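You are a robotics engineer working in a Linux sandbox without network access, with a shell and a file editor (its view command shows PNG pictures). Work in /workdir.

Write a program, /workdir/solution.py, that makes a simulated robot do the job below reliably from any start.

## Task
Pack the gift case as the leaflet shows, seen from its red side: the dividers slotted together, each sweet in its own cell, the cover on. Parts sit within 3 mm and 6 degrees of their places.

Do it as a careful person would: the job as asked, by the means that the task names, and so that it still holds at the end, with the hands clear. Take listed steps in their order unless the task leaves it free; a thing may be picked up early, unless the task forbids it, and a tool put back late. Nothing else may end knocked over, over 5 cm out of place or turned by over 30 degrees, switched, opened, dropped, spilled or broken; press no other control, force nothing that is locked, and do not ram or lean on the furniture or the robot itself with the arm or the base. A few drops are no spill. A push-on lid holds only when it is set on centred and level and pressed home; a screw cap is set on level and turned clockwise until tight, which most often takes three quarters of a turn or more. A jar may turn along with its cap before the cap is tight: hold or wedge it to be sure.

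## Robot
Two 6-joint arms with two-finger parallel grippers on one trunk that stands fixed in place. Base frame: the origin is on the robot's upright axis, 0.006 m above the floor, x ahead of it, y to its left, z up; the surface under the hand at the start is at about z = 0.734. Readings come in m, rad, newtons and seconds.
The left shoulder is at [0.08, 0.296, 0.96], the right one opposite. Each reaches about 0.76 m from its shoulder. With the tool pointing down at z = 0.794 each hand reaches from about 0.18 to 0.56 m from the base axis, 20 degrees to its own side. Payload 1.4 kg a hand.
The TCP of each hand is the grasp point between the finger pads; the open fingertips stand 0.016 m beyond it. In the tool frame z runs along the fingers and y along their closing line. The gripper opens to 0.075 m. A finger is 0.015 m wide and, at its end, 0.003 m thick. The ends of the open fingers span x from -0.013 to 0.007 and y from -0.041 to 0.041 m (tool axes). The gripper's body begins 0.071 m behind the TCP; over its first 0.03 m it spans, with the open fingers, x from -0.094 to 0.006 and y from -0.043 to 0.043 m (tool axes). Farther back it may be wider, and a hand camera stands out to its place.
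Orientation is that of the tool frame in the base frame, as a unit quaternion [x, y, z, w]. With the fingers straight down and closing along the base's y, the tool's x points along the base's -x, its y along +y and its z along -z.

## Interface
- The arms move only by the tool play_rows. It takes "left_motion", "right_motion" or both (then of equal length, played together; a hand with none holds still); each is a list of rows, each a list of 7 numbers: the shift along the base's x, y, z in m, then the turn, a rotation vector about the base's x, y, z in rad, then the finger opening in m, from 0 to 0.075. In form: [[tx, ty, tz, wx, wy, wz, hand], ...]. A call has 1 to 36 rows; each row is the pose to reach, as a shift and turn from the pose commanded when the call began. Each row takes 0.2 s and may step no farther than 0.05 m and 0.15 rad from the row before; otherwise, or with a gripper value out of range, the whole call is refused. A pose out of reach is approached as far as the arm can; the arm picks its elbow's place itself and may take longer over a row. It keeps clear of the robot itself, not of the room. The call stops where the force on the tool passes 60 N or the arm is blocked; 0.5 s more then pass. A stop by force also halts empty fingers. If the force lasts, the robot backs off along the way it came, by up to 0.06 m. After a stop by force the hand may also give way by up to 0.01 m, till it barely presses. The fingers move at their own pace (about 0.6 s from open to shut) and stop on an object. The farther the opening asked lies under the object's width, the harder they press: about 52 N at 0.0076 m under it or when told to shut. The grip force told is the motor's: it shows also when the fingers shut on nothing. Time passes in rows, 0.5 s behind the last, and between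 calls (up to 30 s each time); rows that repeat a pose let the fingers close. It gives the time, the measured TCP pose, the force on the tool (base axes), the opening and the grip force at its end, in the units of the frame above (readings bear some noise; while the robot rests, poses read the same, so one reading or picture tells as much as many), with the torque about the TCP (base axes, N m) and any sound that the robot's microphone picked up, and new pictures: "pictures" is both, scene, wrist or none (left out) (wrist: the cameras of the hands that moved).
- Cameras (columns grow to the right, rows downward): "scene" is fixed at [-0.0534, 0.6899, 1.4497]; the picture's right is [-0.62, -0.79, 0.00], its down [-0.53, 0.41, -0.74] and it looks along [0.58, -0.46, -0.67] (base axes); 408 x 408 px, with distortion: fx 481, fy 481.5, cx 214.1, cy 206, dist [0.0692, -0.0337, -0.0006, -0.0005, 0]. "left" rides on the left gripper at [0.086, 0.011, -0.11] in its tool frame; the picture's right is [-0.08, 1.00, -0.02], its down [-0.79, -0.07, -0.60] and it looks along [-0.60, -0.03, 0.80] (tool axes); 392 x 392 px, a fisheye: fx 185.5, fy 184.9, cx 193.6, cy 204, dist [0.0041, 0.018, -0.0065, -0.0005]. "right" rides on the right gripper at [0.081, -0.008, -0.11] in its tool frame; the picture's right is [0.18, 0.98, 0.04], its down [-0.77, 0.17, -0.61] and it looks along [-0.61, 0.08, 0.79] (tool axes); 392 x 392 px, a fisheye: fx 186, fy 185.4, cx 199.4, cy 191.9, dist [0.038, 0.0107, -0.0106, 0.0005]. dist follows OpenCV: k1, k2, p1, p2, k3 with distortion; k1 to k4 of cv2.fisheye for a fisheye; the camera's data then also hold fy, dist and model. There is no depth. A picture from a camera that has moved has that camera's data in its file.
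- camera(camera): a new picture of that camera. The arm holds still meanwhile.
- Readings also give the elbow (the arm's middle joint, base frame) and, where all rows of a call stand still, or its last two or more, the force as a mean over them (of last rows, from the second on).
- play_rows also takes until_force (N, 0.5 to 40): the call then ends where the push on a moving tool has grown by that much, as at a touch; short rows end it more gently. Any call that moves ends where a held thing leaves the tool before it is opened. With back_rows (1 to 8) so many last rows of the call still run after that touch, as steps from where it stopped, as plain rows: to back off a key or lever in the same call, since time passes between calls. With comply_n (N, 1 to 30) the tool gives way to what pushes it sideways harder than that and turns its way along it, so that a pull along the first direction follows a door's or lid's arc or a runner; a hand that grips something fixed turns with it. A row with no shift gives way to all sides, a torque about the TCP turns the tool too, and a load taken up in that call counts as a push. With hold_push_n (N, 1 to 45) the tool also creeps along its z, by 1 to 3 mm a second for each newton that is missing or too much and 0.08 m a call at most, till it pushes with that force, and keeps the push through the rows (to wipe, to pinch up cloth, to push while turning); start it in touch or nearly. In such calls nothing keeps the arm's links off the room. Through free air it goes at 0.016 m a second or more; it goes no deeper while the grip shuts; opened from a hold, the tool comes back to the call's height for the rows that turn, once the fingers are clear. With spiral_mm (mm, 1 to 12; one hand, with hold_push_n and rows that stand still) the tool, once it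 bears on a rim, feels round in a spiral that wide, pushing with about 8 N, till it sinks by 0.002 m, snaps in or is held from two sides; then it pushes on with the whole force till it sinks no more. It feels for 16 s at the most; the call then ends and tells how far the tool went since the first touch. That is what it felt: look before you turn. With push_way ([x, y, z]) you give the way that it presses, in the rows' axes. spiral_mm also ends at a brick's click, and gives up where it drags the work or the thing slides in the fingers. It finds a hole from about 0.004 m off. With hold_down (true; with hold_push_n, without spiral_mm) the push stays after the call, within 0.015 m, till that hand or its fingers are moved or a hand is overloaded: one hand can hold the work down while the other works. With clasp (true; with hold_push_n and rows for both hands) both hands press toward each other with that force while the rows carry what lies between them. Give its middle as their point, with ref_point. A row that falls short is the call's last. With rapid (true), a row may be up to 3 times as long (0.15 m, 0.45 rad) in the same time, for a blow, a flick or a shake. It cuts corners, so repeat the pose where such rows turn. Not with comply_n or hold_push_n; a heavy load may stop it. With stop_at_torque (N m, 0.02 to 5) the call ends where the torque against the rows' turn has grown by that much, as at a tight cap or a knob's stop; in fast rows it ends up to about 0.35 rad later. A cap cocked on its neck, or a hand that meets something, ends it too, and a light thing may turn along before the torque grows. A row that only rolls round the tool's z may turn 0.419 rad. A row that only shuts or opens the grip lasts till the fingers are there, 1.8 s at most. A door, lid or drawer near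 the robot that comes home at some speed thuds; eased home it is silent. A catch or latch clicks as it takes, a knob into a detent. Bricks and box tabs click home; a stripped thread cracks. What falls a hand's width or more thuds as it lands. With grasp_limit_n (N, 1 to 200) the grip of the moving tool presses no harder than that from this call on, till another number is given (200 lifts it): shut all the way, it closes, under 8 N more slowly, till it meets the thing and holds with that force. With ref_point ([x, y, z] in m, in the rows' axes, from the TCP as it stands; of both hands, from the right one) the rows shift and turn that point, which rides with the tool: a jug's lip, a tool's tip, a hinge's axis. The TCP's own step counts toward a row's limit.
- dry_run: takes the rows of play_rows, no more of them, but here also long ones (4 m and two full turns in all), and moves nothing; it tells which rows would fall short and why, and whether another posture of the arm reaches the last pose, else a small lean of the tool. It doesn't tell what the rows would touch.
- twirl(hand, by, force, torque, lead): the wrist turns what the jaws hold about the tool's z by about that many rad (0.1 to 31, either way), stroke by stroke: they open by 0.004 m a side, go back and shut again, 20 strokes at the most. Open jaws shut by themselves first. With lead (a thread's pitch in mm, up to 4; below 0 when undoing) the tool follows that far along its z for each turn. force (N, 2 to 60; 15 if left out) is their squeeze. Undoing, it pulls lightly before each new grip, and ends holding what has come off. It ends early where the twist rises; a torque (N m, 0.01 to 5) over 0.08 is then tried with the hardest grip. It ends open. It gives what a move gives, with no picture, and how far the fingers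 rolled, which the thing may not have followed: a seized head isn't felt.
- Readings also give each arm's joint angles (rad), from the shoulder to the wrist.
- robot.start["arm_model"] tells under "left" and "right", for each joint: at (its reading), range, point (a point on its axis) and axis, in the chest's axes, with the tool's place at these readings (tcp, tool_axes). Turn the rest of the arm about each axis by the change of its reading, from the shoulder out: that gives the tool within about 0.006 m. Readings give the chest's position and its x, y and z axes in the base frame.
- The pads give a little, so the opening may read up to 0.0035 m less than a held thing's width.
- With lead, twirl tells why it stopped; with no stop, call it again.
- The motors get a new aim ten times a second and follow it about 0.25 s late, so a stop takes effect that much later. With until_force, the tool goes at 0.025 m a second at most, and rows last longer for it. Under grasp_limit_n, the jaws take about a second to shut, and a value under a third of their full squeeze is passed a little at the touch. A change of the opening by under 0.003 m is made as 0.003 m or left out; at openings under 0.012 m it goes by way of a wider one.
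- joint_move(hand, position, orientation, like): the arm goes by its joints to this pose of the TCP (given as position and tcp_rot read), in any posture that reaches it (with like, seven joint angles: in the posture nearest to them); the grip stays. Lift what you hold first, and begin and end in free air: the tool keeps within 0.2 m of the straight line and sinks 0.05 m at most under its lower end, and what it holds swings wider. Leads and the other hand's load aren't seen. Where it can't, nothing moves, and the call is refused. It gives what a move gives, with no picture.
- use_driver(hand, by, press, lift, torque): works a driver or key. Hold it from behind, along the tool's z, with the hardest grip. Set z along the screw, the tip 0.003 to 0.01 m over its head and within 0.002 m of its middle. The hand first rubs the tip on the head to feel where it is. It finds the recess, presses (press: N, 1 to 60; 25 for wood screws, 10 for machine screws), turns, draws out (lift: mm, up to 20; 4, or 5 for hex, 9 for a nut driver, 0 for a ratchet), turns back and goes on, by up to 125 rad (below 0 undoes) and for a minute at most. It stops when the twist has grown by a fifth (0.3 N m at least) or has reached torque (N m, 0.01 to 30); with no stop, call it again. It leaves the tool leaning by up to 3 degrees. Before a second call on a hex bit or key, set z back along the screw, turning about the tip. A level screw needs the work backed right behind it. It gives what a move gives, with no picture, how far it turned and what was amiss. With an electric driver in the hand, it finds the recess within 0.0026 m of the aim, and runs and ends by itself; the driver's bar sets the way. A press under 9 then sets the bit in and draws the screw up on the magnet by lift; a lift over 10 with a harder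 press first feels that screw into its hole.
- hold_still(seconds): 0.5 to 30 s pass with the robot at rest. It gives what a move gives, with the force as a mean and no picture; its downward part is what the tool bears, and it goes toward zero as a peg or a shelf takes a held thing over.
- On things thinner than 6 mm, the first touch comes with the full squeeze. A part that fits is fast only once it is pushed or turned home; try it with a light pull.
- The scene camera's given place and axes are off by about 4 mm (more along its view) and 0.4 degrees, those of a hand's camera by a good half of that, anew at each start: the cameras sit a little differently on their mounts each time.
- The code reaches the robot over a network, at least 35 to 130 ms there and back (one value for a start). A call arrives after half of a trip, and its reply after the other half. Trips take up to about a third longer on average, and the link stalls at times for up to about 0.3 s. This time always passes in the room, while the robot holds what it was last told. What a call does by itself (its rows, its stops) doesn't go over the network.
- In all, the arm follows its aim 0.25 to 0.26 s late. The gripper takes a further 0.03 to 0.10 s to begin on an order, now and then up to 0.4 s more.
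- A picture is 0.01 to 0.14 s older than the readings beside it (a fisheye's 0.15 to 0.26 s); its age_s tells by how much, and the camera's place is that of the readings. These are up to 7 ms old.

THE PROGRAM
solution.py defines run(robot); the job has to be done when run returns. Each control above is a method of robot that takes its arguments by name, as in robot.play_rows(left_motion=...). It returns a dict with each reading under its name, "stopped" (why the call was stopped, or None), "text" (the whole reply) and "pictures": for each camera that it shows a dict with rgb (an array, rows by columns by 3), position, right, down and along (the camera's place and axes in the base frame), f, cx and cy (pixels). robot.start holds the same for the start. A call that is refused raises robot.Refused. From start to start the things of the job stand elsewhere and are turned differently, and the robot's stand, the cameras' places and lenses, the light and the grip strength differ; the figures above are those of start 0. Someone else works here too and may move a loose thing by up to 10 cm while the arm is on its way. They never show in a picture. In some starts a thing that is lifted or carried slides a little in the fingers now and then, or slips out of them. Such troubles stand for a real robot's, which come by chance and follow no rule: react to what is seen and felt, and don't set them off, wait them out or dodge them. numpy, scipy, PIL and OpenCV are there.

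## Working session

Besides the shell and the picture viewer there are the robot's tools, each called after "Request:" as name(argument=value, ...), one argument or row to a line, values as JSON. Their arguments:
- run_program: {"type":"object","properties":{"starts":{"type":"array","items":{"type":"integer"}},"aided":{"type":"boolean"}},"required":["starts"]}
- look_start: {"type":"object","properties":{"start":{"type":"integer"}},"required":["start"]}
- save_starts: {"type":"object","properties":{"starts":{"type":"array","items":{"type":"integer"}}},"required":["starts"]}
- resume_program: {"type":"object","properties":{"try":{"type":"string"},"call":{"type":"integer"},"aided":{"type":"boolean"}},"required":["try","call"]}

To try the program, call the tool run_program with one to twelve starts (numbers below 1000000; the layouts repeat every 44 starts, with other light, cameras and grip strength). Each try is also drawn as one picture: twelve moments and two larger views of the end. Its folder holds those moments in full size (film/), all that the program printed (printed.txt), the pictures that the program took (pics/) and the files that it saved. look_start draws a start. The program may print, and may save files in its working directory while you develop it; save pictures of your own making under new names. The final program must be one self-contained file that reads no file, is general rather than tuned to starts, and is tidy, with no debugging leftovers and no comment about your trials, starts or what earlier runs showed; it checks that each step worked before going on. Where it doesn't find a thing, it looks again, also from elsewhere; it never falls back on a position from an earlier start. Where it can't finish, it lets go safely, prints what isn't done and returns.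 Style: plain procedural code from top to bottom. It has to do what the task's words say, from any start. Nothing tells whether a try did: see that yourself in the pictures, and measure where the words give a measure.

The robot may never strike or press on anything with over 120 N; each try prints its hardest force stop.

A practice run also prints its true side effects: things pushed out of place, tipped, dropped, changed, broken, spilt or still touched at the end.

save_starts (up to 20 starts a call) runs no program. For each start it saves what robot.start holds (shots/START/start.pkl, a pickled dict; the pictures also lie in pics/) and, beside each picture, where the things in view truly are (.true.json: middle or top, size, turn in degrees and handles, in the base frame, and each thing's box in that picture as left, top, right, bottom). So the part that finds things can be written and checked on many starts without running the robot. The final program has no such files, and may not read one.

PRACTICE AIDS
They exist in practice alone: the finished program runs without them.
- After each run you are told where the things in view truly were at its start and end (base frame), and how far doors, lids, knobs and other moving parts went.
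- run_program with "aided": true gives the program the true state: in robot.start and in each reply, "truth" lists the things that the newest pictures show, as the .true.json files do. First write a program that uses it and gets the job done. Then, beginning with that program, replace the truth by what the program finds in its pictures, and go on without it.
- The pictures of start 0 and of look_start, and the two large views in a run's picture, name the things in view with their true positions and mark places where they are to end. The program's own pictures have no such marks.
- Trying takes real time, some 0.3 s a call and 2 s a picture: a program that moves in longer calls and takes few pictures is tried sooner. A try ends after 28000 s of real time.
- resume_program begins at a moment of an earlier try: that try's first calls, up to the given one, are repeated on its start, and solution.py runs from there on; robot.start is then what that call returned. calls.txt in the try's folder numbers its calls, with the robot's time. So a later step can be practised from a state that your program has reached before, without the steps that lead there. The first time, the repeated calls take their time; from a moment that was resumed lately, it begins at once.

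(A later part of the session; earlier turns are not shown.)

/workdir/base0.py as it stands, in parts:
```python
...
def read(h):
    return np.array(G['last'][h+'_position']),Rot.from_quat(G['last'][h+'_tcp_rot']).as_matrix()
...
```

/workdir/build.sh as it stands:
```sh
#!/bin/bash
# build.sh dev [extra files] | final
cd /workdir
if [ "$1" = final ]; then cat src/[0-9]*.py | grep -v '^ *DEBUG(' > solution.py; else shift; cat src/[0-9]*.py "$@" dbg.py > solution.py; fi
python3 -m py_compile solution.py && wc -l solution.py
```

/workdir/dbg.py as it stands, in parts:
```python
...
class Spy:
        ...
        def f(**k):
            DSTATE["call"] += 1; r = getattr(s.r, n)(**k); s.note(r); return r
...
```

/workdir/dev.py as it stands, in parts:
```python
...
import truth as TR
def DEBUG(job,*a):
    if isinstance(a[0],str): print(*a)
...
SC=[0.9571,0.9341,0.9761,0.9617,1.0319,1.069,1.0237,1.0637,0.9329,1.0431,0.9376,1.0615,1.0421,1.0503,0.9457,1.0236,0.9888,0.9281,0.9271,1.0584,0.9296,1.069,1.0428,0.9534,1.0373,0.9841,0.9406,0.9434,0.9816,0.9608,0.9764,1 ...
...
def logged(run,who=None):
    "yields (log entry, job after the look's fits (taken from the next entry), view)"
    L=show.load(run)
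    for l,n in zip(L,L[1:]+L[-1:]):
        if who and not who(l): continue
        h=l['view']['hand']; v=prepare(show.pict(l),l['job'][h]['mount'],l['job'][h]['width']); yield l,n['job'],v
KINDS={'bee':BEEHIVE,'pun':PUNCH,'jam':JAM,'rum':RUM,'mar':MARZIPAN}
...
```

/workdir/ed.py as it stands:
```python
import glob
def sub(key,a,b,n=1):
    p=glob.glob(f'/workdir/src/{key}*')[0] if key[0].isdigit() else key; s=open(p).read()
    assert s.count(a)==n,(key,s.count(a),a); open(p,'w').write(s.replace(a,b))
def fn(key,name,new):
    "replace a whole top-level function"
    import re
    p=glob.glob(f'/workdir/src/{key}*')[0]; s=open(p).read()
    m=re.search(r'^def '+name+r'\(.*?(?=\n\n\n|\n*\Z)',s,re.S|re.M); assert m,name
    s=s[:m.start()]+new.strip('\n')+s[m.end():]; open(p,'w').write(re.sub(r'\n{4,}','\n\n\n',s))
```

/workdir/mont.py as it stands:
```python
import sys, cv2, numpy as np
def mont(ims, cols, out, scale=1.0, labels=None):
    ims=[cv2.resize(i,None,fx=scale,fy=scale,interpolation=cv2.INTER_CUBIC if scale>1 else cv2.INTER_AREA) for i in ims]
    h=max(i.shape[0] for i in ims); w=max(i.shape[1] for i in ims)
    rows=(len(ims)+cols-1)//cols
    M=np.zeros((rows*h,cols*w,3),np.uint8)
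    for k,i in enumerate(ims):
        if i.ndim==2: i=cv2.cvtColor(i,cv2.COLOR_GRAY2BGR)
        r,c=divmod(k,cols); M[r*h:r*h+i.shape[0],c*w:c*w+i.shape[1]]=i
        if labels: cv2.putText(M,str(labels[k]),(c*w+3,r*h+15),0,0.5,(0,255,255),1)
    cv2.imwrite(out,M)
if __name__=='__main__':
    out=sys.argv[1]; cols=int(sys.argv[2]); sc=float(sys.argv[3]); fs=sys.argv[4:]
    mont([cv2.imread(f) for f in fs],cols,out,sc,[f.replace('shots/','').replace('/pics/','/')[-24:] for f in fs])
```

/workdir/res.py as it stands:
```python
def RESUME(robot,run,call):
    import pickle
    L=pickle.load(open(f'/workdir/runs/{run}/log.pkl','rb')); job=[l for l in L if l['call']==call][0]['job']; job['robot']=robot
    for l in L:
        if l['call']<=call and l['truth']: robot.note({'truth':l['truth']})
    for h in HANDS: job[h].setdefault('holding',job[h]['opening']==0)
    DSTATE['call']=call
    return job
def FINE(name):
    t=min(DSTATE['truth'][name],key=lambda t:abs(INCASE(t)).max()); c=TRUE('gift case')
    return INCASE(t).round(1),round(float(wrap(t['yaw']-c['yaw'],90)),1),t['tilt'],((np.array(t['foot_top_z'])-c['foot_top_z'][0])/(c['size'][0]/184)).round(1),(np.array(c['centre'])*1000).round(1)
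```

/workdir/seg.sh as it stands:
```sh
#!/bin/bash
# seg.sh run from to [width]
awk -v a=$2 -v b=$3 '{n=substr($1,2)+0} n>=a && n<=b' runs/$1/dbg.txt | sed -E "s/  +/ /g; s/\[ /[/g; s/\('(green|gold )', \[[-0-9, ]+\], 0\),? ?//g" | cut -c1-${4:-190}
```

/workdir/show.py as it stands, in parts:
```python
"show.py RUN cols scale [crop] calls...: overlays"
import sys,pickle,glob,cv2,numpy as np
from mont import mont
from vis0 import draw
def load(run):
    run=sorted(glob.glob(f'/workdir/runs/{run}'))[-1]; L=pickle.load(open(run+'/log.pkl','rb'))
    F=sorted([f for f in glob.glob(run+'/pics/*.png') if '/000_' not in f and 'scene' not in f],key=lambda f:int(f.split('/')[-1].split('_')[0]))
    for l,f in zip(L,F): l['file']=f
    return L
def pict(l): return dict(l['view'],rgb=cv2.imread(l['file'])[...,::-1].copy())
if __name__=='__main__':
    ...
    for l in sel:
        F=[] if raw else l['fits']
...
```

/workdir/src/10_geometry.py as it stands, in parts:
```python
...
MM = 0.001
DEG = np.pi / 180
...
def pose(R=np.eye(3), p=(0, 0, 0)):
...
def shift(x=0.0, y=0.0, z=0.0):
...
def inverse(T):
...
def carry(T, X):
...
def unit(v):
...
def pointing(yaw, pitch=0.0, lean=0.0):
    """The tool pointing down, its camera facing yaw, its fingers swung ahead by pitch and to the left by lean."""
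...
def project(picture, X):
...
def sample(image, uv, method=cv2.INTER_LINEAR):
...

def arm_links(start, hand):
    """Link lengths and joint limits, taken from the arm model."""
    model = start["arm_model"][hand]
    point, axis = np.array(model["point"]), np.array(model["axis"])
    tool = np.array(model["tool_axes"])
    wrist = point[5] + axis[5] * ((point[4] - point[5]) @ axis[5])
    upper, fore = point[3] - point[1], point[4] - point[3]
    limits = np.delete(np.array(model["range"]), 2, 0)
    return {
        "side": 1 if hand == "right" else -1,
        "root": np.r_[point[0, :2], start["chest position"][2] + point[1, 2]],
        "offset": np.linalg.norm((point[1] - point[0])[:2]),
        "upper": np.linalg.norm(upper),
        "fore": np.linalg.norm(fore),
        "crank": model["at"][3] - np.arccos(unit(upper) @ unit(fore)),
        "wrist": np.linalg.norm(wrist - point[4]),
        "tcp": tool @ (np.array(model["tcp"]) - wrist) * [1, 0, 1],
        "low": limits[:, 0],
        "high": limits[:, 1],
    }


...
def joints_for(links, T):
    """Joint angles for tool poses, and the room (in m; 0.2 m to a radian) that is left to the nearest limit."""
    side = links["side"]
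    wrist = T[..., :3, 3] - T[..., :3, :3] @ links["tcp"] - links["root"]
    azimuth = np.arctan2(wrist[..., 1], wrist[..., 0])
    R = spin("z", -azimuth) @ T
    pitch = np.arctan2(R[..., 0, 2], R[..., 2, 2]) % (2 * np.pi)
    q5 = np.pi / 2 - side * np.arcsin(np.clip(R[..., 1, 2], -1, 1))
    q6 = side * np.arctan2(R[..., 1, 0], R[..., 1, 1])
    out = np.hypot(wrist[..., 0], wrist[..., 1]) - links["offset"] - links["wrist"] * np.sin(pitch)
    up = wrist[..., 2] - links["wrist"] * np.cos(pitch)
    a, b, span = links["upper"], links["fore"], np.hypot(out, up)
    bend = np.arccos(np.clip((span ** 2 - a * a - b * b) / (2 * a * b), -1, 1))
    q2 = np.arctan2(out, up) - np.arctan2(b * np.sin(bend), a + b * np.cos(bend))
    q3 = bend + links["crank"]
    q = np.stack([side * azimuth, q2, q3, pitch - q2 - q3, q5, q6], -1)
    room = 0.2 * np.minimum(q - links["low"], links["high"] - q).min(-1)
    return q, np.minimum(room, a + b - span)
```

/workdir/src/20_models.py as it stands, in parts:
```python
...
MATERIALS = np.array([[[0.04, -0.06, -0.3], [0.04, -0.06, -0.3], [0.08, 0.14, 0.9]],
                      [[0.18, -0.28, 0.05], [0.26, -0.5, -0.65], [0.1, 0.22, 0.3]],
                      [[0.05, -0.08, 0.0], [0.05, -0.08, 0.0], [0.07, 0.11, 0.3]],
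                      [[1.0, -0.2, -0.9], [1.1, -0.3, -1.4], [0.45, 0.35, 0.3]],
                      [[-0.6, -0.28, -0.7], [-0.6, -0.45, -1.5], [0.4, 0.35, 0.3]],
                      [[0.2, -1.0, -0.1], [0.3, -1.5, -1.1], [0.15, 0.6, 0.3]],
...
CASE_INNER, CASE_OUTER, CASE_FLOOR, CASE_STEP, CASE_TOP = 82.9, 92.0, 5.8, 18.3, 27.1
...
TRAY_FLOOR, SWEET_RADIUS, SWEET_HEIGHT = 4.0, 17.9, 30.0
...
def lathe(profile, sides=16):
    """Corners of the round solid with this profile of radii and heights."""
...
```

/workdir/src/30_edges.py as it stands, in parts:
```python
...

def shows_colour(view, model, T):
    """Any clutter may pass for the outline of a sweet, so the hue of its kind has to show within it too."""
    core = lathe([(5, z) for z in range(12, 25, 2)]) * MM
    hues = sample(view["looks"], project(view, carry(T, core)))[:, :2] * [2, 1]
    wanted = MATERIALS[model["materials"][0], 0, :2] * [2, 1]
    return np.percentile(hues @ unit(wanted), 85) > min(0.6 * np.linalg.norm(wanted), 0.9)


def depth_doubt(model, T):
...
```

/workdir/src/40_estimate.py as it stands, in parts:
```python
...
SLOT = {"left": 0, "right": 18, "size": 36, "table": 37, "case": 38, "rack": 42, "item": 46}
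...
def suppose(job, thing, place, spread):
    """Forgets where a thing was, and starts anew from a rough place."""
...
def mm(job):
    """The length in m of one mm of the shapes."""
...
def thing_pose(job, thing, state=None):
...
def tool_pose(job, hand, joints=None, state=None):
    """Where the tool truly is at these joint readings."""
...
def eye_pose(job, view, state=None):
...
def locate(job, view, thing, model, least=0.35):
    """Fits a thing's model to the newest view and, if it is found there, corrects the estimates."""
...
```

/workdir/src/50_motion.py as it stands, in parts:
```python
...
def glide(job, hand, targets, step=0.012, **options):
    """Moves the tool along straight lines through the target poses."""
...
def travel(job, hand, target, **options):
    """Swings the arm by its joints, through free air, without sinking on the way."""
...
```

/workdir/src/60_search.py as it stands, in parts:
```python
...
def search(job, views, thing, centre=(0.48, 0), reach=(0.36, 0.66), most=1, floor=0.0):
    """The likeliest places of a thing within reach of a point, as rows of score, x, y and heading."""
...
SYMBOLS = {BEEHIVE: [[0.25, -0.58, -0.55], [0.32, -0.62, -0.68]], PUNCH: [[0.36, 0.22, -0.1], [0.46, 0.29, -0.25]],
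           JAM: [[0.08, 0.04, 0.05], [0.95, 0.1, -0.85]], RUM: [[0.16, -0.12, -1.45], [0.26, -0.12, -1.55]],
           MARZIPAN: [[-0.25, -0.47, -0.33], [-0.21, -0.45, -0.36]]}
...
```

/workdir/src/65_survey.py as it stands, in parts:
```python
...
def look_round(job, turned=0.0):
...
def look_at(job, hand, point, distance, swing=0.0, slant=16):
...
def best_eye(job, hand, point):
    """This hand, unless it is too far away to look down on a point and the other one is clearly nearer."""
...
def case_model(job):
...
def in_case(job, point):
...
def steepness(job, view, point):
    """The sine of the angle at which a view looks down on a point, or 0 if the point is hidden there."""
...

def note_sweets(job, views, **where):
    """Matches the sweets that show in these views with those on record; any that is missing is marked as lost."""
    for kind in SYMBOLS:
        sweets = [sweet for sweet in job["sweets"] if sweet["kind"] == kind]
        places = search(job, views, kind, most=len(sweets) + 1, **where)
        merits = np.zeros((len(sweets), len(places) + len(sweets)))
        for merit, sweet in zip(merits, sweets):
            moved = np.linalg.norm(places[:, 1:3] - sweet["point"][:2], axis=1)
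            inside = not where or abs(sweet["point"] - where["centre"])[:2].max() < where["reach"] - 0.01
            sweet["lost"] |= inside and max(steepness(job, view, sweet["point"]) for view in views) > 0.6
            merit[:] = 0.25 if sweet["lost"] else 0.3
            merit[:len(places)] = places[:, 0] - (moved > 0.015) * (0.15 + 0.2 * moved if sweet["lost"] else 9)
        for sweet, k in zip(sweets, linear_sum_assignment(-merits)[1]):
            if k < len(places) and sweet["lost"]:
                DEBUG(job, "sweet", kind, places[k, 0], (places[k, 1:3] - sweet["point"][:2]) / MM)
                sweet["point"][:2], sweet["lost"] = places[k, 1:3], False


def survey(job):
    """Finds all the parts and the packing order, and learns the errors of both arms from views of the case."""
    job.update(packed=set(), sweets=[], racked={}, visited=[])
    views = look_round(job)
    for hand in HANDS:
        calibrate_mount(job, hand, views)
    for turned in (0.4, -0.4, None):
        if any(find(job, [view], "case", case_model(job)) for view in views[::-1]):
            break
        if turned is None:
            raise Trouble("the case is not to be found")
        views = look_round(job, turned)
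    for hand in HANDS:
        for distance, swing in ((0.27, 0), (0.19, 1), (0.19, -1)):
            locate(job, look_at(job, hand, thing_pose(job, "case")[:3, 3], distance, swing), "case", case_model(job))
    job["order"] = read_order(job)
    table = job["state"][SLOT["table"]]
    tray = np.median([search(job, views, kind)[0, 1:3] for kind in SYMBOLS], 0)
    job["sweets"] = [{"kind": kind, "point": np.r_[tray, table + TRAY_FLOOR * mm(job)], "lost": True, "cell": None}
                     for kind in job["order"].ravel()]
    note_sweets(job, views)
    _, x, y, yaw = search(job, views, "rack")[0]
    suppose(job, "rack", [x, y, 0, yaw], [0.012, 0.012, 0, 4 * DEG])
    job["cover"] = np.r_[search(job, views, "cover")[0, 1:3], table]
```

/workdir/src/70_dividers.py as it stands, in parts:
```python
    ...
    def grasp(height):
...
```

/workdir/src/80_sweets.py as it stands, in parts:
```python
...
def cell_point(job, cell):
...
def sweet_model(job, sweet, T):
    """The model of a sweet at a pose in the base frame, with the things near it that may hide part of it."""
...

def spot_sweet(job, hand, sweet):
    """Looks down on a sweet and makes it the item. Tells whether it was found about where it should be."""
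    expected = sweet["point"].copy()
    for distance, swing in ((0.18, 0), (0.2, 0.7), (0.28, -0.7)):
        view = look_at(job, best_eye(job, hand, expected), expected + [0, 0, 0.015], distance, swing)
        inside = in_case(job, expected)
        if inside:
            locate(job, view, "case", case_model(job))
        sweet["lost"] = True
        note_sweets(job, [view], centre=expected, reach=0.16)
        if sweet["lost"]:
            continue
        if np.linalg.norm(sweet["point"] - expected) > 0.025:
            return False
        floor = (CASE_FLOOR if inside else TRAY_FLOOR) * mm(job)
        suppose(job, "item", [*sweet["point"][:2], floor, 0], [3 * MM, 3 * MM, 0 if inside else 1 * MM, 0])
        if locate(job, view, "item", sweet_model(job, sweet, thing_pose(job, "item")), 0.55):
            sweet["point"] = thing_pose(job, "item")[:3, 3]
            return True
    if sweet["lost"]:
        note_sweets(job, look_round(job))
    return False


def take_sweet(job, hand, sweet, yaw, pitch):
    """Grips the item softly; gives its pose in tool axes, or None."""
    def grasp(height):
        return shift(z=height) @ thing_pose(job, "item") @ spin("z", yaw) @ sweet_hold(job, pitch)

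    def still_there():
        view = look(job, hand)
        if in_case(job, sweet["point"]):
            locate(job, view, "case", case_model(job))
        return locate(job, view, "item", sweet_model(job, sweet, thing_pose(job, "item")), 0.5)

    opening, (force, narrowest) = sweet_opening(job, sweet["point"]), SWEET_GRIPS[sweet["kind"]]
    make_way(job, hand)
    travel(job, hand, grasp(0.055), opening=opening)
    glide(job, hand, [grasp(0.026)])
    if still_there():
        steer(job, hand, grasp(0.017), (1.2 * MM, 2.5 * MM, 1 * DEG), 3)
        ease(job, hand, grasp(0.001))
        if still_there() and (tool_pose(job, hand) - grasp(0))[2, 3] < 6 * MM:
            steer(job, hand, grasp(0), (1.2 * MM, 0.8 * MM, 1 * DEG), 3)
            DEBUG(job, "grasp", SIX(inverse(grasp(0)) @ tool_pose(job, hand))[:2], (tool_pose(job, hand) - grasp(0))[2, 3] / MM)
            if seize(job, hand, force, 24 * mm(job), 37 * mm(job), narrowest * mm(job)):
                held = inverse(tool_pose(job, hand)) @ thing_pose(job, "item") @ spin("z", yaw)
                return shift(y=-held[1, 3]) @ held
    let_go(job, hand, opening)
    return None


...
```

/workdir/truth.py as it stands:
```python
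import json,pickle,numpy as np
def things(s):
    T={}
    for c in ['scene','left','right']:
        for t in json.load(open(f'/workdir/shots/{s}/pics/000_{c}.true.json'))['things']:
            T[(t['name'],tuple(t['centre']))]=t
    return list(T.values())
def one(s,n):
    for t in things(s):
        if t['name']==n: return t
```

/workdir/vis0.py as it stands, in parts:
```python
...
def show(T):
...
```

Request:
resume_program(
  try="017_start0",
  call=238,
)

```text
start 0: the program ran to its end; ended at 513 s after 189 calls; force stops 0; side effects: none; picture: runs/020_start0/film.png
truly, at the start (base frame, m): green divider middle [0.441, -0.13, 0.749], turned -83.0 degrees; gold divider middle [0.499, -0.123, 0.749], turned -83.0 degrees; green divider middle [0.47, -0.126, 0.749], turned -83.0 degrees; gold divider middle [0.528, -0.119, 0.749], turned -83.0 degrees; beehive sweet middle [0.296, 0.398, 0.752], turned 42.0 degrees; punch cake middle [0.481, 0.285, 0.751], turned 52.0 degrees; jam biscuit middle [0.392, 0.391, 0.749], turned -2.0 degrees; rum ball middle [0.312, 0.263, 0.752], turned 33.0 degrees; marzipan dome middle [0.342, 0.325, 0.752], turned 34.0 degrees; punch cake middle [0.37, 0.273, 0.751], turned -133.0 degrees; jam biscuit middle [0.454, 0.346, 0.749], turned 59.0 degrees; rum ball middle [0.458, 0.414, 0.752], turned 134.0 degrees; beehive sweet middle [0.402, 0.335, 0.752], turned 142.0 degrees; clear cover middle [0.68, -0.239, 0.756], turned 86.0 degrees; sweets tray middle [0.389, 0.344, 0.738], turned -82.0 degrees; divider rack middle [0.484, -0.125, 0.74], turned -83.0 degrees
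truly, at the end (base frame, m): green divider middle [0.57, 0.092, 0.748], turned -84.0 degrees; gold divider middle [0.541, 0.116, 0.748], turned 7.0 degrees; green divider middle [0.517, 0.086, 0.748], turned -84.0 degrees; gold divider middle [0.546, 0.062, 0.748], turned -174.0 degrees; beehive sweet middle [0.296, 0.398, 0.752], turned 42.0 degrees; punch cake middle [0.598, 0.094, 0.752], turned 14.0 degrees; jam biscuit middle [0.392, 0.391, 0.749], turned -2.0 degrees; rum ball middle [0.312, 0.263, 0.752], turned 33.0 degrees; marzipan dome middle [0.342, 0.325, 0.752], turned 34.0 degrees; punch cake middle [0.37, 0.273, 0.751], turned -133.0 degrees; jam biscuit middle [0.603, 0.042, 0.75], turned 22.0 degrees; rum ball middle [0.458, 0.414, 0.752], turned 134.0 degrees; beehive sweet middle [0.402, 0.335, 0.752], turned 142.0 degrees; clear cover middle [0.68, -0.239, 0.756], turned 86.0 degrees; divider rack middle [0.484, -0.124, 0.74], turned -84.0 degrees; sweets tray middle [0.389, 0.344, 0.738], turned -82.0 degrees
['clock: 475.8', "left hand out of reach, approached as far as the arm can: row 1 (row 1: the arm would meet the robot's body; short by 0.01 m and 0.0 rad)", "left joints allow a turn about the tool's z of: [0.0, -2.269]"] None ['stopped', 'text', 'clock', 'chest position', 'chest axes', 'pictures']
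{'side': -1, 'root': array([0.06, 0.3 , 0.96]), 'offset': np.float64(0.019964969321288727), 'upper': np.float64(0.26404389786548754), 'fore': np.float64(0.25228440300581406), 'crank': np.float64(0.24010702071094348), 'wrist': np.float64(0.07398229109300644), 'tcp': array([0.04, 0.  , 0.17]), 'low': array([-2.58, -1.54,  0.03, -1.54,  0.03, -2.06]), 'high': array([3.02, 2.06, 3.05, 1.54, 3.11, 2.06])}
left hand would fall short: row 1 (row 1: the arm would meet the robot's body; short by 0.019 m and 0.0 rad; no clear posture reaches the last pose from here; it does with the tool turned by [-0.227, 0.105, -0.087] rad about the base axes)
left -25 0 0.166 [-0.01  2.53  0.62] 0.106 0.156 [0.23 2.66 0.26] 0.08
left -25 24 0.189 [-0.35  2.8   0.27] 0.051 0.264 [ 0.26  2.63 -0.17] 0.084
left -25 45 0.283 [-0.1   2.84 -0.38] 0.043 0.278 [ 0.36  2.92 -0.92] 0.027
left 0 0 0.166 [-0.01  2.53  0.62] 0.106 0.147 [0.2  2.69 0.24] 0.072
left 0 24 0.184 [-0.38  2.82  0.28] 0.048 0.245 [ 0.21  2.71 -0.2 ] 0.069
left 0 45 0.264 [-0.19  2.91 -0.36] 0.029 0.259 [ 0.35  2.99 -0.99] 0.013
left 30 0 0.17 [0.01 2.51 0.62] 0.109 0.156 [0.23 2.66 0.26] 0.08
left 30 24 0.189 [-0.35  2.8   0.27] 0.051 0.264 [ 0.26  2.63 -0.17] 0.084
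left 30 45 0.278 [-0.13  2.86 -0.38] 0.039 0.273 [ 0.36  2.94 -0.94] 0.024
left 60 0 0.283 [0.39 2.03 0.72] 0.163 0.297 [0.59 2.03 0.52] 0.193
left 60 24 0.306 [0.14 2.38 0.2 ] 0.135 0.348 [ 0.47  2.27 -0.02] 0.157
left 60 45 0.367 [ 0.2   2.51 -0.36] 0.108 0.367 [ 0.49  2.55 -0.68] 0.101
right 0 0 0.166 [-0.01  2.53  0.62] 0.106 0.147 [0.2  2.69 0.24] 0.072
right 0 24 0.184 [-0.38  2.82  0.29] 0.048 0.245 [ 0.21  2.71 -0.2 ] 0.069
right 0 45 0.264 [-0.19  2.91 -0.36] 0.029 0.259 [ 0.35  2.99 -0.99] 0.013
right hand would fall short: row 1 (row 1: the arm would meet the robot's body; short by 0.007 m and 0.035 rad; no clear posture reaches the last pose from here; it does with the tool turned by [0.0, 0.262, 0.0] rad about the base axes) right hand would fall short: row 1 (row 1: the arm would meet the robot's body; short by 0.007 m and 0.035 rad; no clear posture reaches the last pose from here; it does with the tool turned by [0.0,
```

```bash
cd /workdir && python3 - <<'EOF'
from ed import *
sub('10','''    return q, np.minimum(room, a + b - span)''','''    return q, np.min([room, a + b - span, T[..., 0, 3] - 0.2 * T[..., 0, 2] - BODY_FRONT], 0)''')
sub('10','''def arm_links(start, hand):''','''# The wrist has to stay this far ahead to clear the robot's body.
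BODY_FRONT = 0.228


def arm_links(start, hand):''')
EOF
grep -E "result \(|\] plan|STEP|\] now \[[^]]*\]$|grasp" runs/017_start7/dbg.txt | sed -n '/back row/,$p' | sed -E 's/ +/ /g; s/([0-9]\.[0-9])[0-9]+/\1/g' | cut -c1-100 | grep -v grasp | head -70
```

```text
[200] STEP back row of sweets
[204] result (2, 2) 12 [ 22.2 219.6 4.2] 274.5 ('jam b', [23.4, 215.2, 16.1], 0)
[204] plan left 6.3 [44. 3.0 3.0] [0. 0. 0.]
[215] result (2, 2) 12 [ 22.2 219.5 4.2] 274.5 ('jam b', [23.4, 215.2, 16.1], 0)
[215] plan left 6.3 [44. 3.0 3.0] [0. 0. 0.]
[228] result (2, 2) 12 [ 22.3 219.6 4. ] 274.5 ('jam b', [23.4, 215.2, 16.1], 0)
[228] plan left 6.3 [44. 3.0 3.0] [0. 0. 0.]
[240] result (2, 2) 12 [ 22.3 219.8 4. ] 274.7 ('jam b', [23.4, 215.2, 16.1], 0)
[240] plan left 6.3 [44. 3.0 3.0] [0. 0. 0.]
[252] result (2, 2) 12 [ 22.1 219.5 4.2] 274.5 ('jam b', [23.4, 215.2, 16.1], 0)
[252] plan left 6.3 [44. 3.0 3.0] [0. 0. 0.]
[263] result (2, 2) 12 [ 22.5 219. 4. ] 273.9 ('jam b', [23.4, 215.2, 16.1], 0)
[263] plan left 6.3 [44. 3.0 3.0] [0. 0. 0.]
[274] result (2, 2) 12 [ 22.3 219.3 4.1] 274.2 ('jam b', [23.4, 215.2, 16.1], 0)
[274] plan left 6.3 [44. 3.0 3.0] [0. 0. 0.]
[285] result (2, 2) 12 [ 22.5 220. 3.9] 274.8 ('jam b', [23.4, 215.2, 16.1], 0)
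[285] plan left 6.3 [44. 3.0 3.0] [0. 0. 0.]
[296] result (2, 2) 12 [ 22.2 219.3 3.9] 274.2 ('jam b', [23.4, 215.2, 16.1], 0)
[296] plan left 6.3 [44. 3.0 3.0] [0. 0. 0.]
[309] result (2, 2) 12 [ 22.1 219.3 4. ] 274.2 ('jam b', [23.4, 215.2, 16.1], 0)
[309] plan left 6.3 [44. 3.0 3.0] [0. 0. 0.]
[322] result (2, 2) 12 [ 22.1 219.6 4. ] 274.5 ('jam b', [23.4, 215.2, 16.1], 0)
[322] plan left 6.3 [44. 3.0 3.0] [0. 0. 0.]
[347] now [ 0.3 -0.1 3.6 0.1 0.0 -0.0]
[352] result (2, 2) 12 [ 56.7 -56.3 5.8] 0.4 ('jam b', [56.5, -56.3, 17.1], 0)
[354] result (2, 1) 11 [-36.8 307.5 4.2] 317.3 ('punch', [-37.5, 303.0, 18.1], 0)
[354] plan left 4.2 [36. 18.1 3.1] [0. 0. 0.]
[379] now [-1.1 0.0 2.7 0.1 0.2 -0.3]
[384] result (2, 1) 11 [52.6 0.7 5.8] 3.5 ('punch', [52.4, 0.3, 19.1], 0)
[384] plan left 6.4 [36. 3.1 3.1] [0. 0. 0.]
[408] now [ 2.7 -0.6 8.5 -0.1 -0.3 0.0]
[413] result (2, 1) 11 [58. -1.2 5.8] 2.1 ('punch', [57.3, -1.0, 19.1], 0)
[413] plan left 6.7 [36. -4.3 -4.3] [0. 0. 0.]
[433] now [ 0.3 -0.0 1.9 -0.2 -0.1 0.2 ]
[438] result (2, 1) 11 [56.6 -0.6 5.8] 0.7 ('punch', [55.3, -0.9, 19.1], 0)
[440] result (2, 0) 10 [ 42.8 275.5 4.3] 216.7 ('beehi', [44.4, 270.5, 19.1], 0)
[440] plan left 3.2 [32. 10.6 -4.3] [0. 0. 0.]
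[465] now [ 0.5 0.6 6.0 0.0 0.1 -0.0]
[470] result (2, 0) 10 [55.8 55.8 5.8] 0.5 ('beehi', [55.3, 55.5, 20.1], 0)
[470] STEP middle row of sweets
[472] result (1, 2) 11 [120.8 271.7 4.2] 344.9 ('punch', [122.8, 267.4, 18.1], 0)
[472] plan left 5.2 [40. 10.7 3.2] [0. 0. 0.]
[498] now [-0.7 -0.3 2.4 0.1 0.0 -0.2]
[503] result (1, 2) 11 [ -1. -55.2 5.8] 1.4 ('punch', [-1.9, -55.3, 19.1], 0)
[505] result (1, 1) 14 [-22. 363.4 4.1] 359.6 ('marzi', [-21.5, 357.6, 18.1], 0)
[505] plan left 1.2 [ 24. 25.7 -41.7] [0. 0. 0.]
[528] now [-0.3 0.1 3.5 0.1 0.2 0.0]
[533] result (1, 1) 14 [ 0.7 -0.4 5.8] 0.7 ('marzi', [-1.0, 0.1, 19.1], 0)
[535] result (1, 0) 13 [-26.2 216.1 3.8] 160.1 ('rum b', [-26.1, 212.8, 19.1], 0)
[535] plan left 0.9 [ 20. 3.2 -34.2] [0. 0. 0.]
[555] now [ 0.3 -0.2 3.9 0.0 0.0 -0.2]
[560] result (1, 0) 13 [ 0.5 55.2 5.8] 1.0 ('rum b', [-0.2, 54.4, 20.1], 0)
[560] STEP front row of sweets
[562] result (0, 2) 10 [ 33.1 373.7 4.3] 433.9 ('beehi', [32.4, 368.8, 19.1], 0)
[562] plan left 1.1 [ 24. 18.3 -41.6] [0. 0. 0.]
[588] now [ 0.1 -0.1 2.8 0.1 -0.0 0.0]
[593] result (0, 2) 10 [-55.5 -55.2 5.8] 1.1 ('beehi', [-56.2, -54.4, 20.1], 0)
[595] result (0, 1) 13 [ 85.7 214.1 3.7] 253.9 ('rum b', [78.6, 213.4, 19.1], 0)
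[595] plan left 3.2 [ 32. 3.3 -26.6] [0. 0. 0.]
[621] now [-1.0 -0.1 2.5 0.0 0.2 -0.0]
[628] result (0, 1) 13 [ 0.6 54.9 5.8] 78.0 ('rum b', [-0.2, 54.4, 20.1], 0)
[628] plan left 1.4 [ 20. -34.1 -34.1] [0. 0. 0.]
[657] now [-1.6 0.1 0.7 -0.1 0.4 0.0]
[676] result (0, 1) 13 [ -2.4 -78.6 5.8] 94.1 ('punch', [-1.9, -55.3, 19.1], 0)
[676] plan left 13.7 [ 36. -64.1 -41.6] [0. 0. 0.]
[687] result (0, 1) 13 [ -2.2 -76. 5.8] 92.2 ('punch', [-1.8, -54.3, 19.1], 0)
[687] plan left 12.3 [ 32. -56.6 -41.6] [0. 0. 0.]
[698] result (0, 1) 13 [ -2.2 -75.6 5.8] 92 ('punch', [-3.8, -54.2, 19.1], 0)
[698] plan left 13.1 [ 32. -56.6 -41.6] [0. 0. 0.]
[706] result (0, 1) 13 [ -8.3 -75.6 5.8] 88.7 ('punch', [-3.8, -54.2, 19.1], 0)
```

```bash
cd /workdir && ./seg.sh 017_start7 205 212 150 | grep -v "sweet 1";  ./seg.sh 017_start7 595 628 150 | grep -v "sweet 1[0124]\|steer\|travel"; python3 show.py 017_start7 4 0.9 207 210 211 $(grep -E "^\[6[012].\].*fit (held|case)" runs/017_start7/dbg.txt | cut -d']' -f1 | tr -d '[' | uniq) >/dev/null
```

```text
[205] mv l travel<take_sweet [582.5 311.4 810.6] lag [-0.1 -2.4 -4.2] [5 13 -12 14 0 -2] F [3.0, 0.1, -0.1] w 0.0471 0.1 
[206] mv l glide<take_sweet [584.5 314.2 787.5] lag [2. -1.8 1.9] [4 -1 -5 -1 3 1] F [0.6, -0.3, 1.0] w 0.0471 0.1 
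[207] fit item 0.97 65 [1.53 0.23 0.12 0.09 -0.09 -0.01]
[208] mv l steer<take_sweet [582.1 315.8 778.7] lag [1.3 -1.9 1.9] [5 -2 -6 7 3 -2] F [-2.1, -0.5, 1.1] w 0.0471 0 
[209] mv l ease<take_sweet [582.3 317.8 761.8] lag [1. -0.1 3. ] [1 -6 -5 10 0 -4] F [-0.5, -0.8, 1.4] w 0.0471 0.1 
[210] fit item 0.76 17 [-0.92 0.2 1.36 0. -0.07 0.01]
[211] mv l let_go<take_sweet [582. 317.8 761.5] lag [1.1 -0.1 3. ] [1 -6 -4 6 0 -4] F [1.3, -0.1, 0.2] w 0.0471 0 
[212] mv l grip<let_go [581.9 317.8 761.5] lag [1. -0.1 3. ] [1 -6 -3 6 0 -4] F [0.6, 0.2, 0.2] w 0.0471 0 
[595] sweet 13 0.7445 [7.91 1.98]
[595] fit item 0.93 70 [-8.47 -0.58 1.6 0.01 0.15 0.01]
[595] result (0, 1) 13 [85.7 214.1 3.7] 253.9 ('rum b', [78.6, 213.4, 19.1], 0)
[595] plan left 3.258 [32. 3.38 -26.62] [0. 0. 0.]
[597] mv l glide<take_sweet [648.8 315. 790.8] lag [1.6 -0. 5.1] [0 -2 -16 15 -1 -5] F [0.3, -0.2, 1.0] w 0.0471 0.1 
[598] fit item 0.91 69 [-5.1 1.47 -0.72 -0.01 0.2 0.07]
[601] mv l ease<take_sweet [646.7 315.9 762.1] lag [-0.1 -0.9 3.8] [2 -8 -1 8 -1 -3] F [-0.7, 0.1, -0.5] w 0.0471 0 
[602] fit item 0.92 73 [-5.17 1.15 2.83 0.07 -0.03 0.02]
[605] grasp [-1.35 0.96] 0.9154
[606] mv l grip<seize [646.5 317.1 760.7] lag [-0.5 0.4 -0.7] [-2 -1 5 -4 -6 -5] F [-1.9, 0.3, 0.2] w 0.035 3.7 
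[607] mv l glide<rise [644.6 317.1 807.7] lag [-1.6 -0.2 -7.8] [0 9 11 -12 0 0] F [2.0, 0.0, -0.3] w 0.035 4.1 
[609] mv l glide<put_sweet [521.5 100. 799.3] lag [0.3 1.6 0.4] [-2 2 -8 13 1 -3] F [-0.9, 0.7, 0.0] w 0.035 3.7 
[610] fit held 0.84 49 [-5.1 0.24 2.58 0.01 -0.01 0. ]
[610] fit case 0.77 463 [0.14 -0.58 -0.97 -0.29 0.21 -0.34]
[612] mv l ease<put_sweet [522.6 97.6 767.9] lag [0.8 1.3 0.5] [-4 0 -2 3 -3 -5] F [0.2, -0.2, 0.9] w 0.035 4.3 
[613] fit held 0.77 39 [-1.47 -0.11 0.97 0.01 0. 0. ]
[613] fit case 0.72 441 [0.31 -0.14 -0.83 0.02 0.36 -0.11]
[621] now [-1.01 -0.16 2.51 0.02 0.22 -0.07]
[622] mv l let_go<pack_sweet [519.2 99.9 762.6] lag [-1.8 1.5 -5. ] [-2 9 5 -5 -2 -4] F [0.8, 0.3, -0.9] w 0.035 3.5 
[623] mv l grip<let_go [519. 100. 762.6] lag [-2.2 1.3 -5. ] [-1 7 9 -9 -2 -3] F [1.2, 0.1, 0.7] w 0.0399 0 
[624] mv l glide<rise [517.3 101.1 806.5] lag [-1.5 1.2 -5.9] [-2 8 10 -12 -2 -3] F [1.0, -0.8, -0.8] w 0.0399 0 
[626] fit case 0.58 633 [-0.99 0.19 -0.94 -0.09 0.05 -0.12]
[626] sweet 13 0.5539 [61.26 59.28]
[626] sweet 13 0.5737 [2.37 -0.32]
[628] fit case 0.77 608 [0.96 0.38 0.22 -0.29 -0.35 -0.29]
[628] sweet 13 0.5952 [-3.95 -3.95]
[628] sweet 13 0.5938 [-21.74 -1.99]
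[628] fit item 0.83 75 [-4.51 2.69 -0.95 0.01 -0.01 -0.04]
[628] result (0, 1) 13 [0.6 54.9 5.8] 78.07 ('rum b', [-0.2, 54.4, 20.1], 0)
[628] plan left 1.476 [20. -34.12 -34.12] [0. 0. 0.]
```

View /workdir/v/a.png

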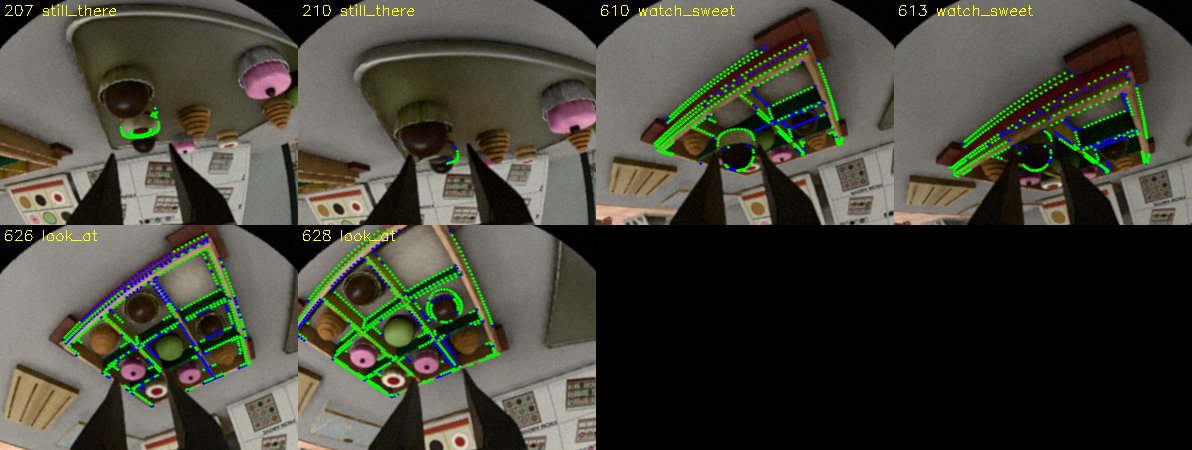

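```bash
cd /workdir && cat > e1.py <<'EOF'
from ed import *
fn('30','shows_colour','''
def shows_colour(view, model, T):
    """Any clutter may pass for the outline of a sweet, so the colour of its kind has to show within it too."""
    looks = sample(view["looks"], project(view, carry(T, lathe([(5, z) for z in range(12, 25, 2)]) * MM))) * [2, 1, 1]
    hue, brightness = np.split(MATERIALS[model["materials"][0], 0] * [2, 1, 1], [2])
    return (np.percentile(looks[:, :2] @ unit(hue), 85) > min(0.6 * np.linalg.norm(hue), 0.9)
            and np.percentile(looks[:, 2], 25) < brightness[0] + 0.7)
''')
fn('65','note_sweets','''
def note_sweets(job, views, **where):
    """Finds again the sweets that are lost, and the loose ones that should show; any that is missing stays lost."""
    for sweet in job["sweets"]:
        searched = not where or abs(sweet["point"] - where["centre"])[:2].max() < where["reach"] - 0.01
        if searched and not in_case(job, sweet["point"]):
            sweet["lost"] |= max(steepness(job, view, sweet["point"]) for view in views) > 0.6
    known = [sweet["point"] for sweet in job["sweets"] if not sweet["lost"]]
    for kind in {sweet["kind"] for sweet in job["sweets"] if sweet["lost"]}:
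        sweets = [sweet for sweet in job["sweets"] if sweet["lost"] and sweet["kind"] == kind]
        places = search(job, views, kind, most=4, **where)
        merits = np.full((len(sweets), len(places) + len(sweets)), 0.25)
        for merit, sweet in zip(merits, sweets):
            gaps = np.array([np.linalg.norm(places[:, 1:3] - point[:2], axis=1) for point in [sweet["point"], *known, *sweet["not at"]]])
            merit[:len(places)] = (places[:, 0] - (gaps[0] > 0.015) * (0.15 + 0.2 * gaps[0])) * (gaps[1:] > 0.025).all(0)
        for sweet, k in zip(sweets, linear_sum_assignment(-merits)[1]):
            if k < len(places):
                DEBUG(job, "sweet", kind, places[k, 0], (places[k, 1:3] - sweet["point"][:2]) / MM)
                sweet["point"][:2], sweet["lost"] = places[k, 1:3], False
''')
sub('65','''"lost": True, "cell": None}''','''"lost": True, "not at": [], "cell": None}''')
fn('80','spot_sweet','''
def stands_there(job, view, sweet):
    """Makes a sweet the item, and tells whether its model fits near its recorded place."""
    floor, doubt = (CASE_FLOOR, 0) if in_case(job, sweet["point"]) else (TRAY_FLOOR, 1 * MM)
    suppose(job, "item", [*sweet["point"][:2], floor * mm(job), 0], [4 * MM, 4 * MM, doubt, 0])
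    sweet["lost"] = not locate(job, view, "item", sweet_model(job, sweet, thing_pose(job, "item")), 0.55)
    if not sweet["lost"]:
        sweet["point"], sweet["not at"] = thing_pose(job, "item")[:3, 3], []
    return not sweet["lost"]


def spot_sweet(job, hand, sweet):
    """Looks down on a sweet. Tells whether it stands about where it should; if not, it is searched for."""
    expected = sweet["point"].copy()
    for distance, swing in ((0.18, 0), (0.2, 0.7), (0.28, -0.7)):
        view = look_at(job, best_eye(job, hand, expected), expected + [0, 0, 0.015], distance, swing)
        if in_case(job, expected):
            locate(job, view, "case", case_model(job))
            if stands_there(job, view, sweet):
                return True
        sweet["lost"] = True
        note_sweets(job, [view], centre=expected, reach=0.16)
        if np.linalg.norm(sweet["point"] - expected) > 0.025:
            return False
        if stands_there(job, view, sweet):
            return True
    sweet["not at"] = sweet["not at"][-1:] + [expected]
    note_sweets(job, look_round(job))
    return False
''')
sub('80','''    glide(job, hand, [grasp(0.026)])
''','''    glide(job, hand, [grasp(0.03)])
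''')
sub('80','''        if still_there() and (tool_pose(job, hand) - grasp(0))[2, 3] < 6 * MM:''','''        still_there()
        if (tool_pose(job, hand) - grasp(0))[2, 3] < 6 * MM:''')
sub('80','still_there','look_again',3)
EOF
python3 e1.py; cat > t22.py <<'EOF'
# colour test on logged sweet fits: present (logged good fits) and absent (empty cells)
exec(open('dev.py').read())
import collections
R=collections.defaultdict(list)
def feat(v,T,k):
    looks = sample(v["looks"], project(v, carry(T, lathe([(5, z) for z in range(12, 25, 2)]) * MM))) * [2, 1, 1]
    hue=MATERIALS[k,0,:2]*[2,1]; return np.percentile(looks[:, :2] @ unit(hue), 85)/min(0.6 * np.linalg.norm(hue), 0.9), np.percentile(looks[:,2],25)-MATERIALS[k,0,2]
for run in sys.argv[1:]:
    run=run.replace('runs/',''); L=show.load(run); s=SC[int(run.split('start')[1])%44]*MM
    for l,job,v in logged(run,lambda l:any(f[0]=='item' and 25<len(f[2])<150 and f[2].mean()>0.7 for f in l['fits'])):
        T=[f for f in l['fits'] if f[0]=='item'][-1][3]; p=(eye_pose(job,v)@pose(T[:3,:3],T[:3,3]*mm(job)/MM))[:3,3]
        t=min([t for t in l['truth'] if t['name'][:3] in KINDS],key=lambda t:np.linalg.norm(t['centre']-p)); k=KINDS[t['name'][:3]]
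        if np.linalg.norm((t['centre']-p)[:2])<0.015: R[k,'present',l['who']=='look_at'].append(feat(v,T,k))
        if l['who']=='look_at' and in_case(job,p):
            for c in np.ndindex(3,3):
                q=cell_point(job,c)
                if min(np.linalg.norm((q-t['centre'])[:2]) for t in l['truth'] if t['name'][:3] in KINDS)>0.04:
                    T=inverse(eye_pose(job,v))@shift(*q); T[:3,3]/=mm(job)/MM
                    for k in SYMBOLS: R[k,'absent',True].append(feat(v,T,k))
np.set_printoptions(precision=2)
for k in sorted(R): a=np.array(R[k]); print(*k,len(a),'hue',np.percentile(a[:,0],[0,5,50,95,100]),'bright',np.percentile(a[:,1],[0,5,50,95,100]),'pass',np.mean((a[:,0]>1)&(a[:,1]<0.7)).round(2))
EOF
sed -i "s/^def DEBUG(job,\*a):/def DEBUG(job,*a):/" dev.py; python3 t22.py runs/014_* runs/016_* runs/017_start{0,7}
```

```text
10 absent True 316 hue [0.   0.   0.15 0.3  2.45] bright [-2.11  0.1   0.45  0.66  0.71] pass 0.01
10 present False 30 hue [1.57 1.57 1.68 2.01 2.15] bright [-1.37 -1.19 -0.22 -0.11 -0.08] pass 1.0
10 present True 24 hue [1.15 1.17 1.31 1.73 1.8 ] bright [-0.47 -0.3   0.16  0.34  0.37] pass 1.0
11 absent True 316 hue [0.   0.   0.11 0.2  0.29] bright [-2.61 -0.4  -0.05  0.16  0.21] pass 0.0
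11 present False 42 hue [1.62 1.79 2.19 3.21 3.57] bright [-1.79 -1.11 -0.36 -0.    0.09] pass 1.0
11 present True 41 hue [1.47 1.56 1.99 2.45 2.88] bright [-0.46 -0.34 -0.04  0.11  0.12] pass 1.0
12 absent True 316 hue [0.   0.   0.09 0.17 0.37] bright [-1.56  0.65  1.    1.21  1.26] pass 0.0
12 present False 88 hue [0.42 0.54 2.5  5.28 6.6 ] bright [-0.78 -0.67 -0.1   0.17  0.26] pass 0.75
12 present True 64 hue [3.88 4.08 4.94 6.68 6.96] bright [-0.66 -0.64 -0.19 -0.07 -0.04] pass 1.0
13 absent True 316 hue [0.   0.   0.21 0.4  2.52] bright [-1.21  1.    1.35  1.56  1.61] pass 0.0
13 present False 17 hue [1.77 1.85 2.19 2.54 2.66] bright [-0.93 -0.91 -0.57 -0.21 -0.2 ] pass 1.0
13 present True 14 hue [1.81 1.84 2.04 2.43 2.6 ] bright [-0.3  -0.29 -0.11  0.04  0.05] pass 1.0
14 absent True 316 hue [-0.12 -0.09 -0.    0.13  2.54] bright [-2.41 -0.2   0.15  0.36  0.41] pass 0.01
14 present False 6 hue [1.98 2.05 2.46 4.02 4.22] bright [-1.57 -1.41 -0.55 -0.29 -0.29] pass 1.0
14 present True 10 hue [1.53 1.53 1.77 1.98 1.99] bright [-0.17 -0.15  0.05  0.15  0.15] pass 1.0
```

```bash
cd /workdir && cat > x2.py <<'EOF'
def run(robot):
    job=RESUME(robot,'017_start0',238); hand='right'; arm=job[hand]; tab=job['state'][SLOT['table']]
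    for pitch in (58,50):
        P=lambda z:shift(0.5,-0.36,tab+z)@pointing(-0.13,pitch*DEG)
        travel(job,hand,P(0.12))
        for z in np.arange(0.06,0.008,-0.005):
            glide(job,hand,[P(z)],0.004); t=tool_pose(job,hand)
            print(pitch,round(z*1000),'tcp',round((t[2,3]-tab)*1000,1),'cam',round(((t@arm['mount'])[2,3]-tab)*1000,1),round(np.degrees(np.arccos(-t[2,2])),1),end=' | ')
            if t[2,3]-tab-z>0.011: break
        glide(job,hand,[P(0.12)])
EOF
./build.sh dev x.py res.py x2.py
```

```text
1771 solution.py
```

Request:
resume_program(
  try="017_start0",
  call=238,
)

```text
start 0: the program ran to its end; ended at 520 s after 26 calls; force stops 0; side effects: none; picture: runs/021_start0/film.png
truly, at the start (base frame, m): green divider middle [0.441, -0.13, 0.749], turned -83.0 degrees; gold divider middle [0.499, -0.123, 0.749], turned -83.0 degrees; green divider middle [0.47, -0.126, 0.749], turned -83.0 degrees; gold divider middle [0.528, -0.119, 0.749], turned -83.0 degrees; beehive sweet middle [0.296, 0.398, 0.752], turned 42.0 degrees; punch cake middle [0.481, 0.285, 0.751], turned 52.0 degrees; jam biscuit middle [0.392, 0.391, 0.749], turned -2.0 degrees; rum ball middle [0.312, 0.263, 0.752], turned 33.0 degrees; marzipan dome middle [0.342, 0.325, 0.752], turned 34.0 degrees; punch cake middle [0.37, 0.273, 0.751], turned -133.0 degrees; jam biscuit middle [0.454, 0.346, 0.749], turned 59.0 degrees; rum ball middle [0.458, 0.414, 0.752], turned 134.0 degrees; beehive sweet middle [0.402, 0.335, 0.752], turned 142.0 degrees; clear cover middle [0.68, -0.239, 0.756], turned 86.0 degrees; sweets tray middle [0.389, 0.344, 0.738], turned -82.0 degrees; divider rack middle [0.484, -0.125, 0.74], turned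 -83.0 degrees
truly, at the end (base frame, m): green divider middle [0.57, 0.092, 0.748], turned -84.0 degrees; gold divider middle [0.541, 0.116, 0.748], turned 7.0 degrees; green divider middle [0.517, 0.086, 0.748], turned -84.0 degrees; gold divider middle [0.546, 0.062, 0.748], turned -174.0 degrees; beehive sweet middle [0.296, 0.398, 0.752], turned 42.0 degrees; punch cake middle [0.598, 0.094, 0.752], turned 14.0 degrees; jam biscuit middle [0.392, 0.391, 0.749], turned -2.0 degrees; rum ball middle [0.312, 0.263, 0.752], turned 33.0 degrees; marzipan dome middle [0.342, 0.325, 0.752], turned 34.0 degrees; punch cake middle [0.37, 0.273, 0.751], turned -133.0 degrees; jam biscuit middle [0.603, 0.042, 0.75], turned 22.0 degrees; rum ball middle [0.458, 0.414, 0.752], turned 134.0 degrees; beehive sweet middle [0.402, 0.335, 0.752], turned 142.0 degrees; clear cover middle [0.68, -0.239, 0.756], turned 86.0 degrees; sweets tray middle [0.389, 0.344, 0.738], turned -82.0 degrees; divider rack middle [0.484, -0.124, 0.74], turned -84.0 degrees
58 60 tcp 59.9 cam 50.9 58.1 | 58 55 tcp 55.9 cam 46.9 58.1 | 58 50 tcp 51.3 cam 42.3 58.1 | 58 45 tcp 45.8 cam 37.2 58.0 | 58 40 tcp 39.8 cam 31.4 57.8 | 58 35 tcp 34.0 cam 25.6 57.8 | 58 30 tcp 29.5 cam 21.1 57.8 | 58 25 tcp 25.0 cam 16.3 58.0 | 58 20 tcp 20.1 cam 11.7 57.8 | 58 15 tcp 18.0 cam 9.6 57.8 | 58 10 tcp 17.7 cam 9.2 57.8 | 50 60 tcp 61.5 cam 71.8 50.1 | 50 55 tcp 56.2 cam 66.2 50.3 | 50 50 tcp 50.5 cam 60.8 50.1 | 50 45 tcp 45.0 cam 55.3 50.1 | 50 40 tcp 41.4 cam 51.7 50.1 | 50 35 tcp 36.4 cam 46.8 50.1 | 50 30 tcp 31.1 cam 41.6 50.0 | 50 25 tcp 26.0 cam 36.4 50.1 | 50 20 tcp 21.1 cam 31.6 50.0 | 50 15 tcp 16.8 cam 27.4 50.0 | 50 10 tcp 11.2 cam 21.8 50.0 |
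```

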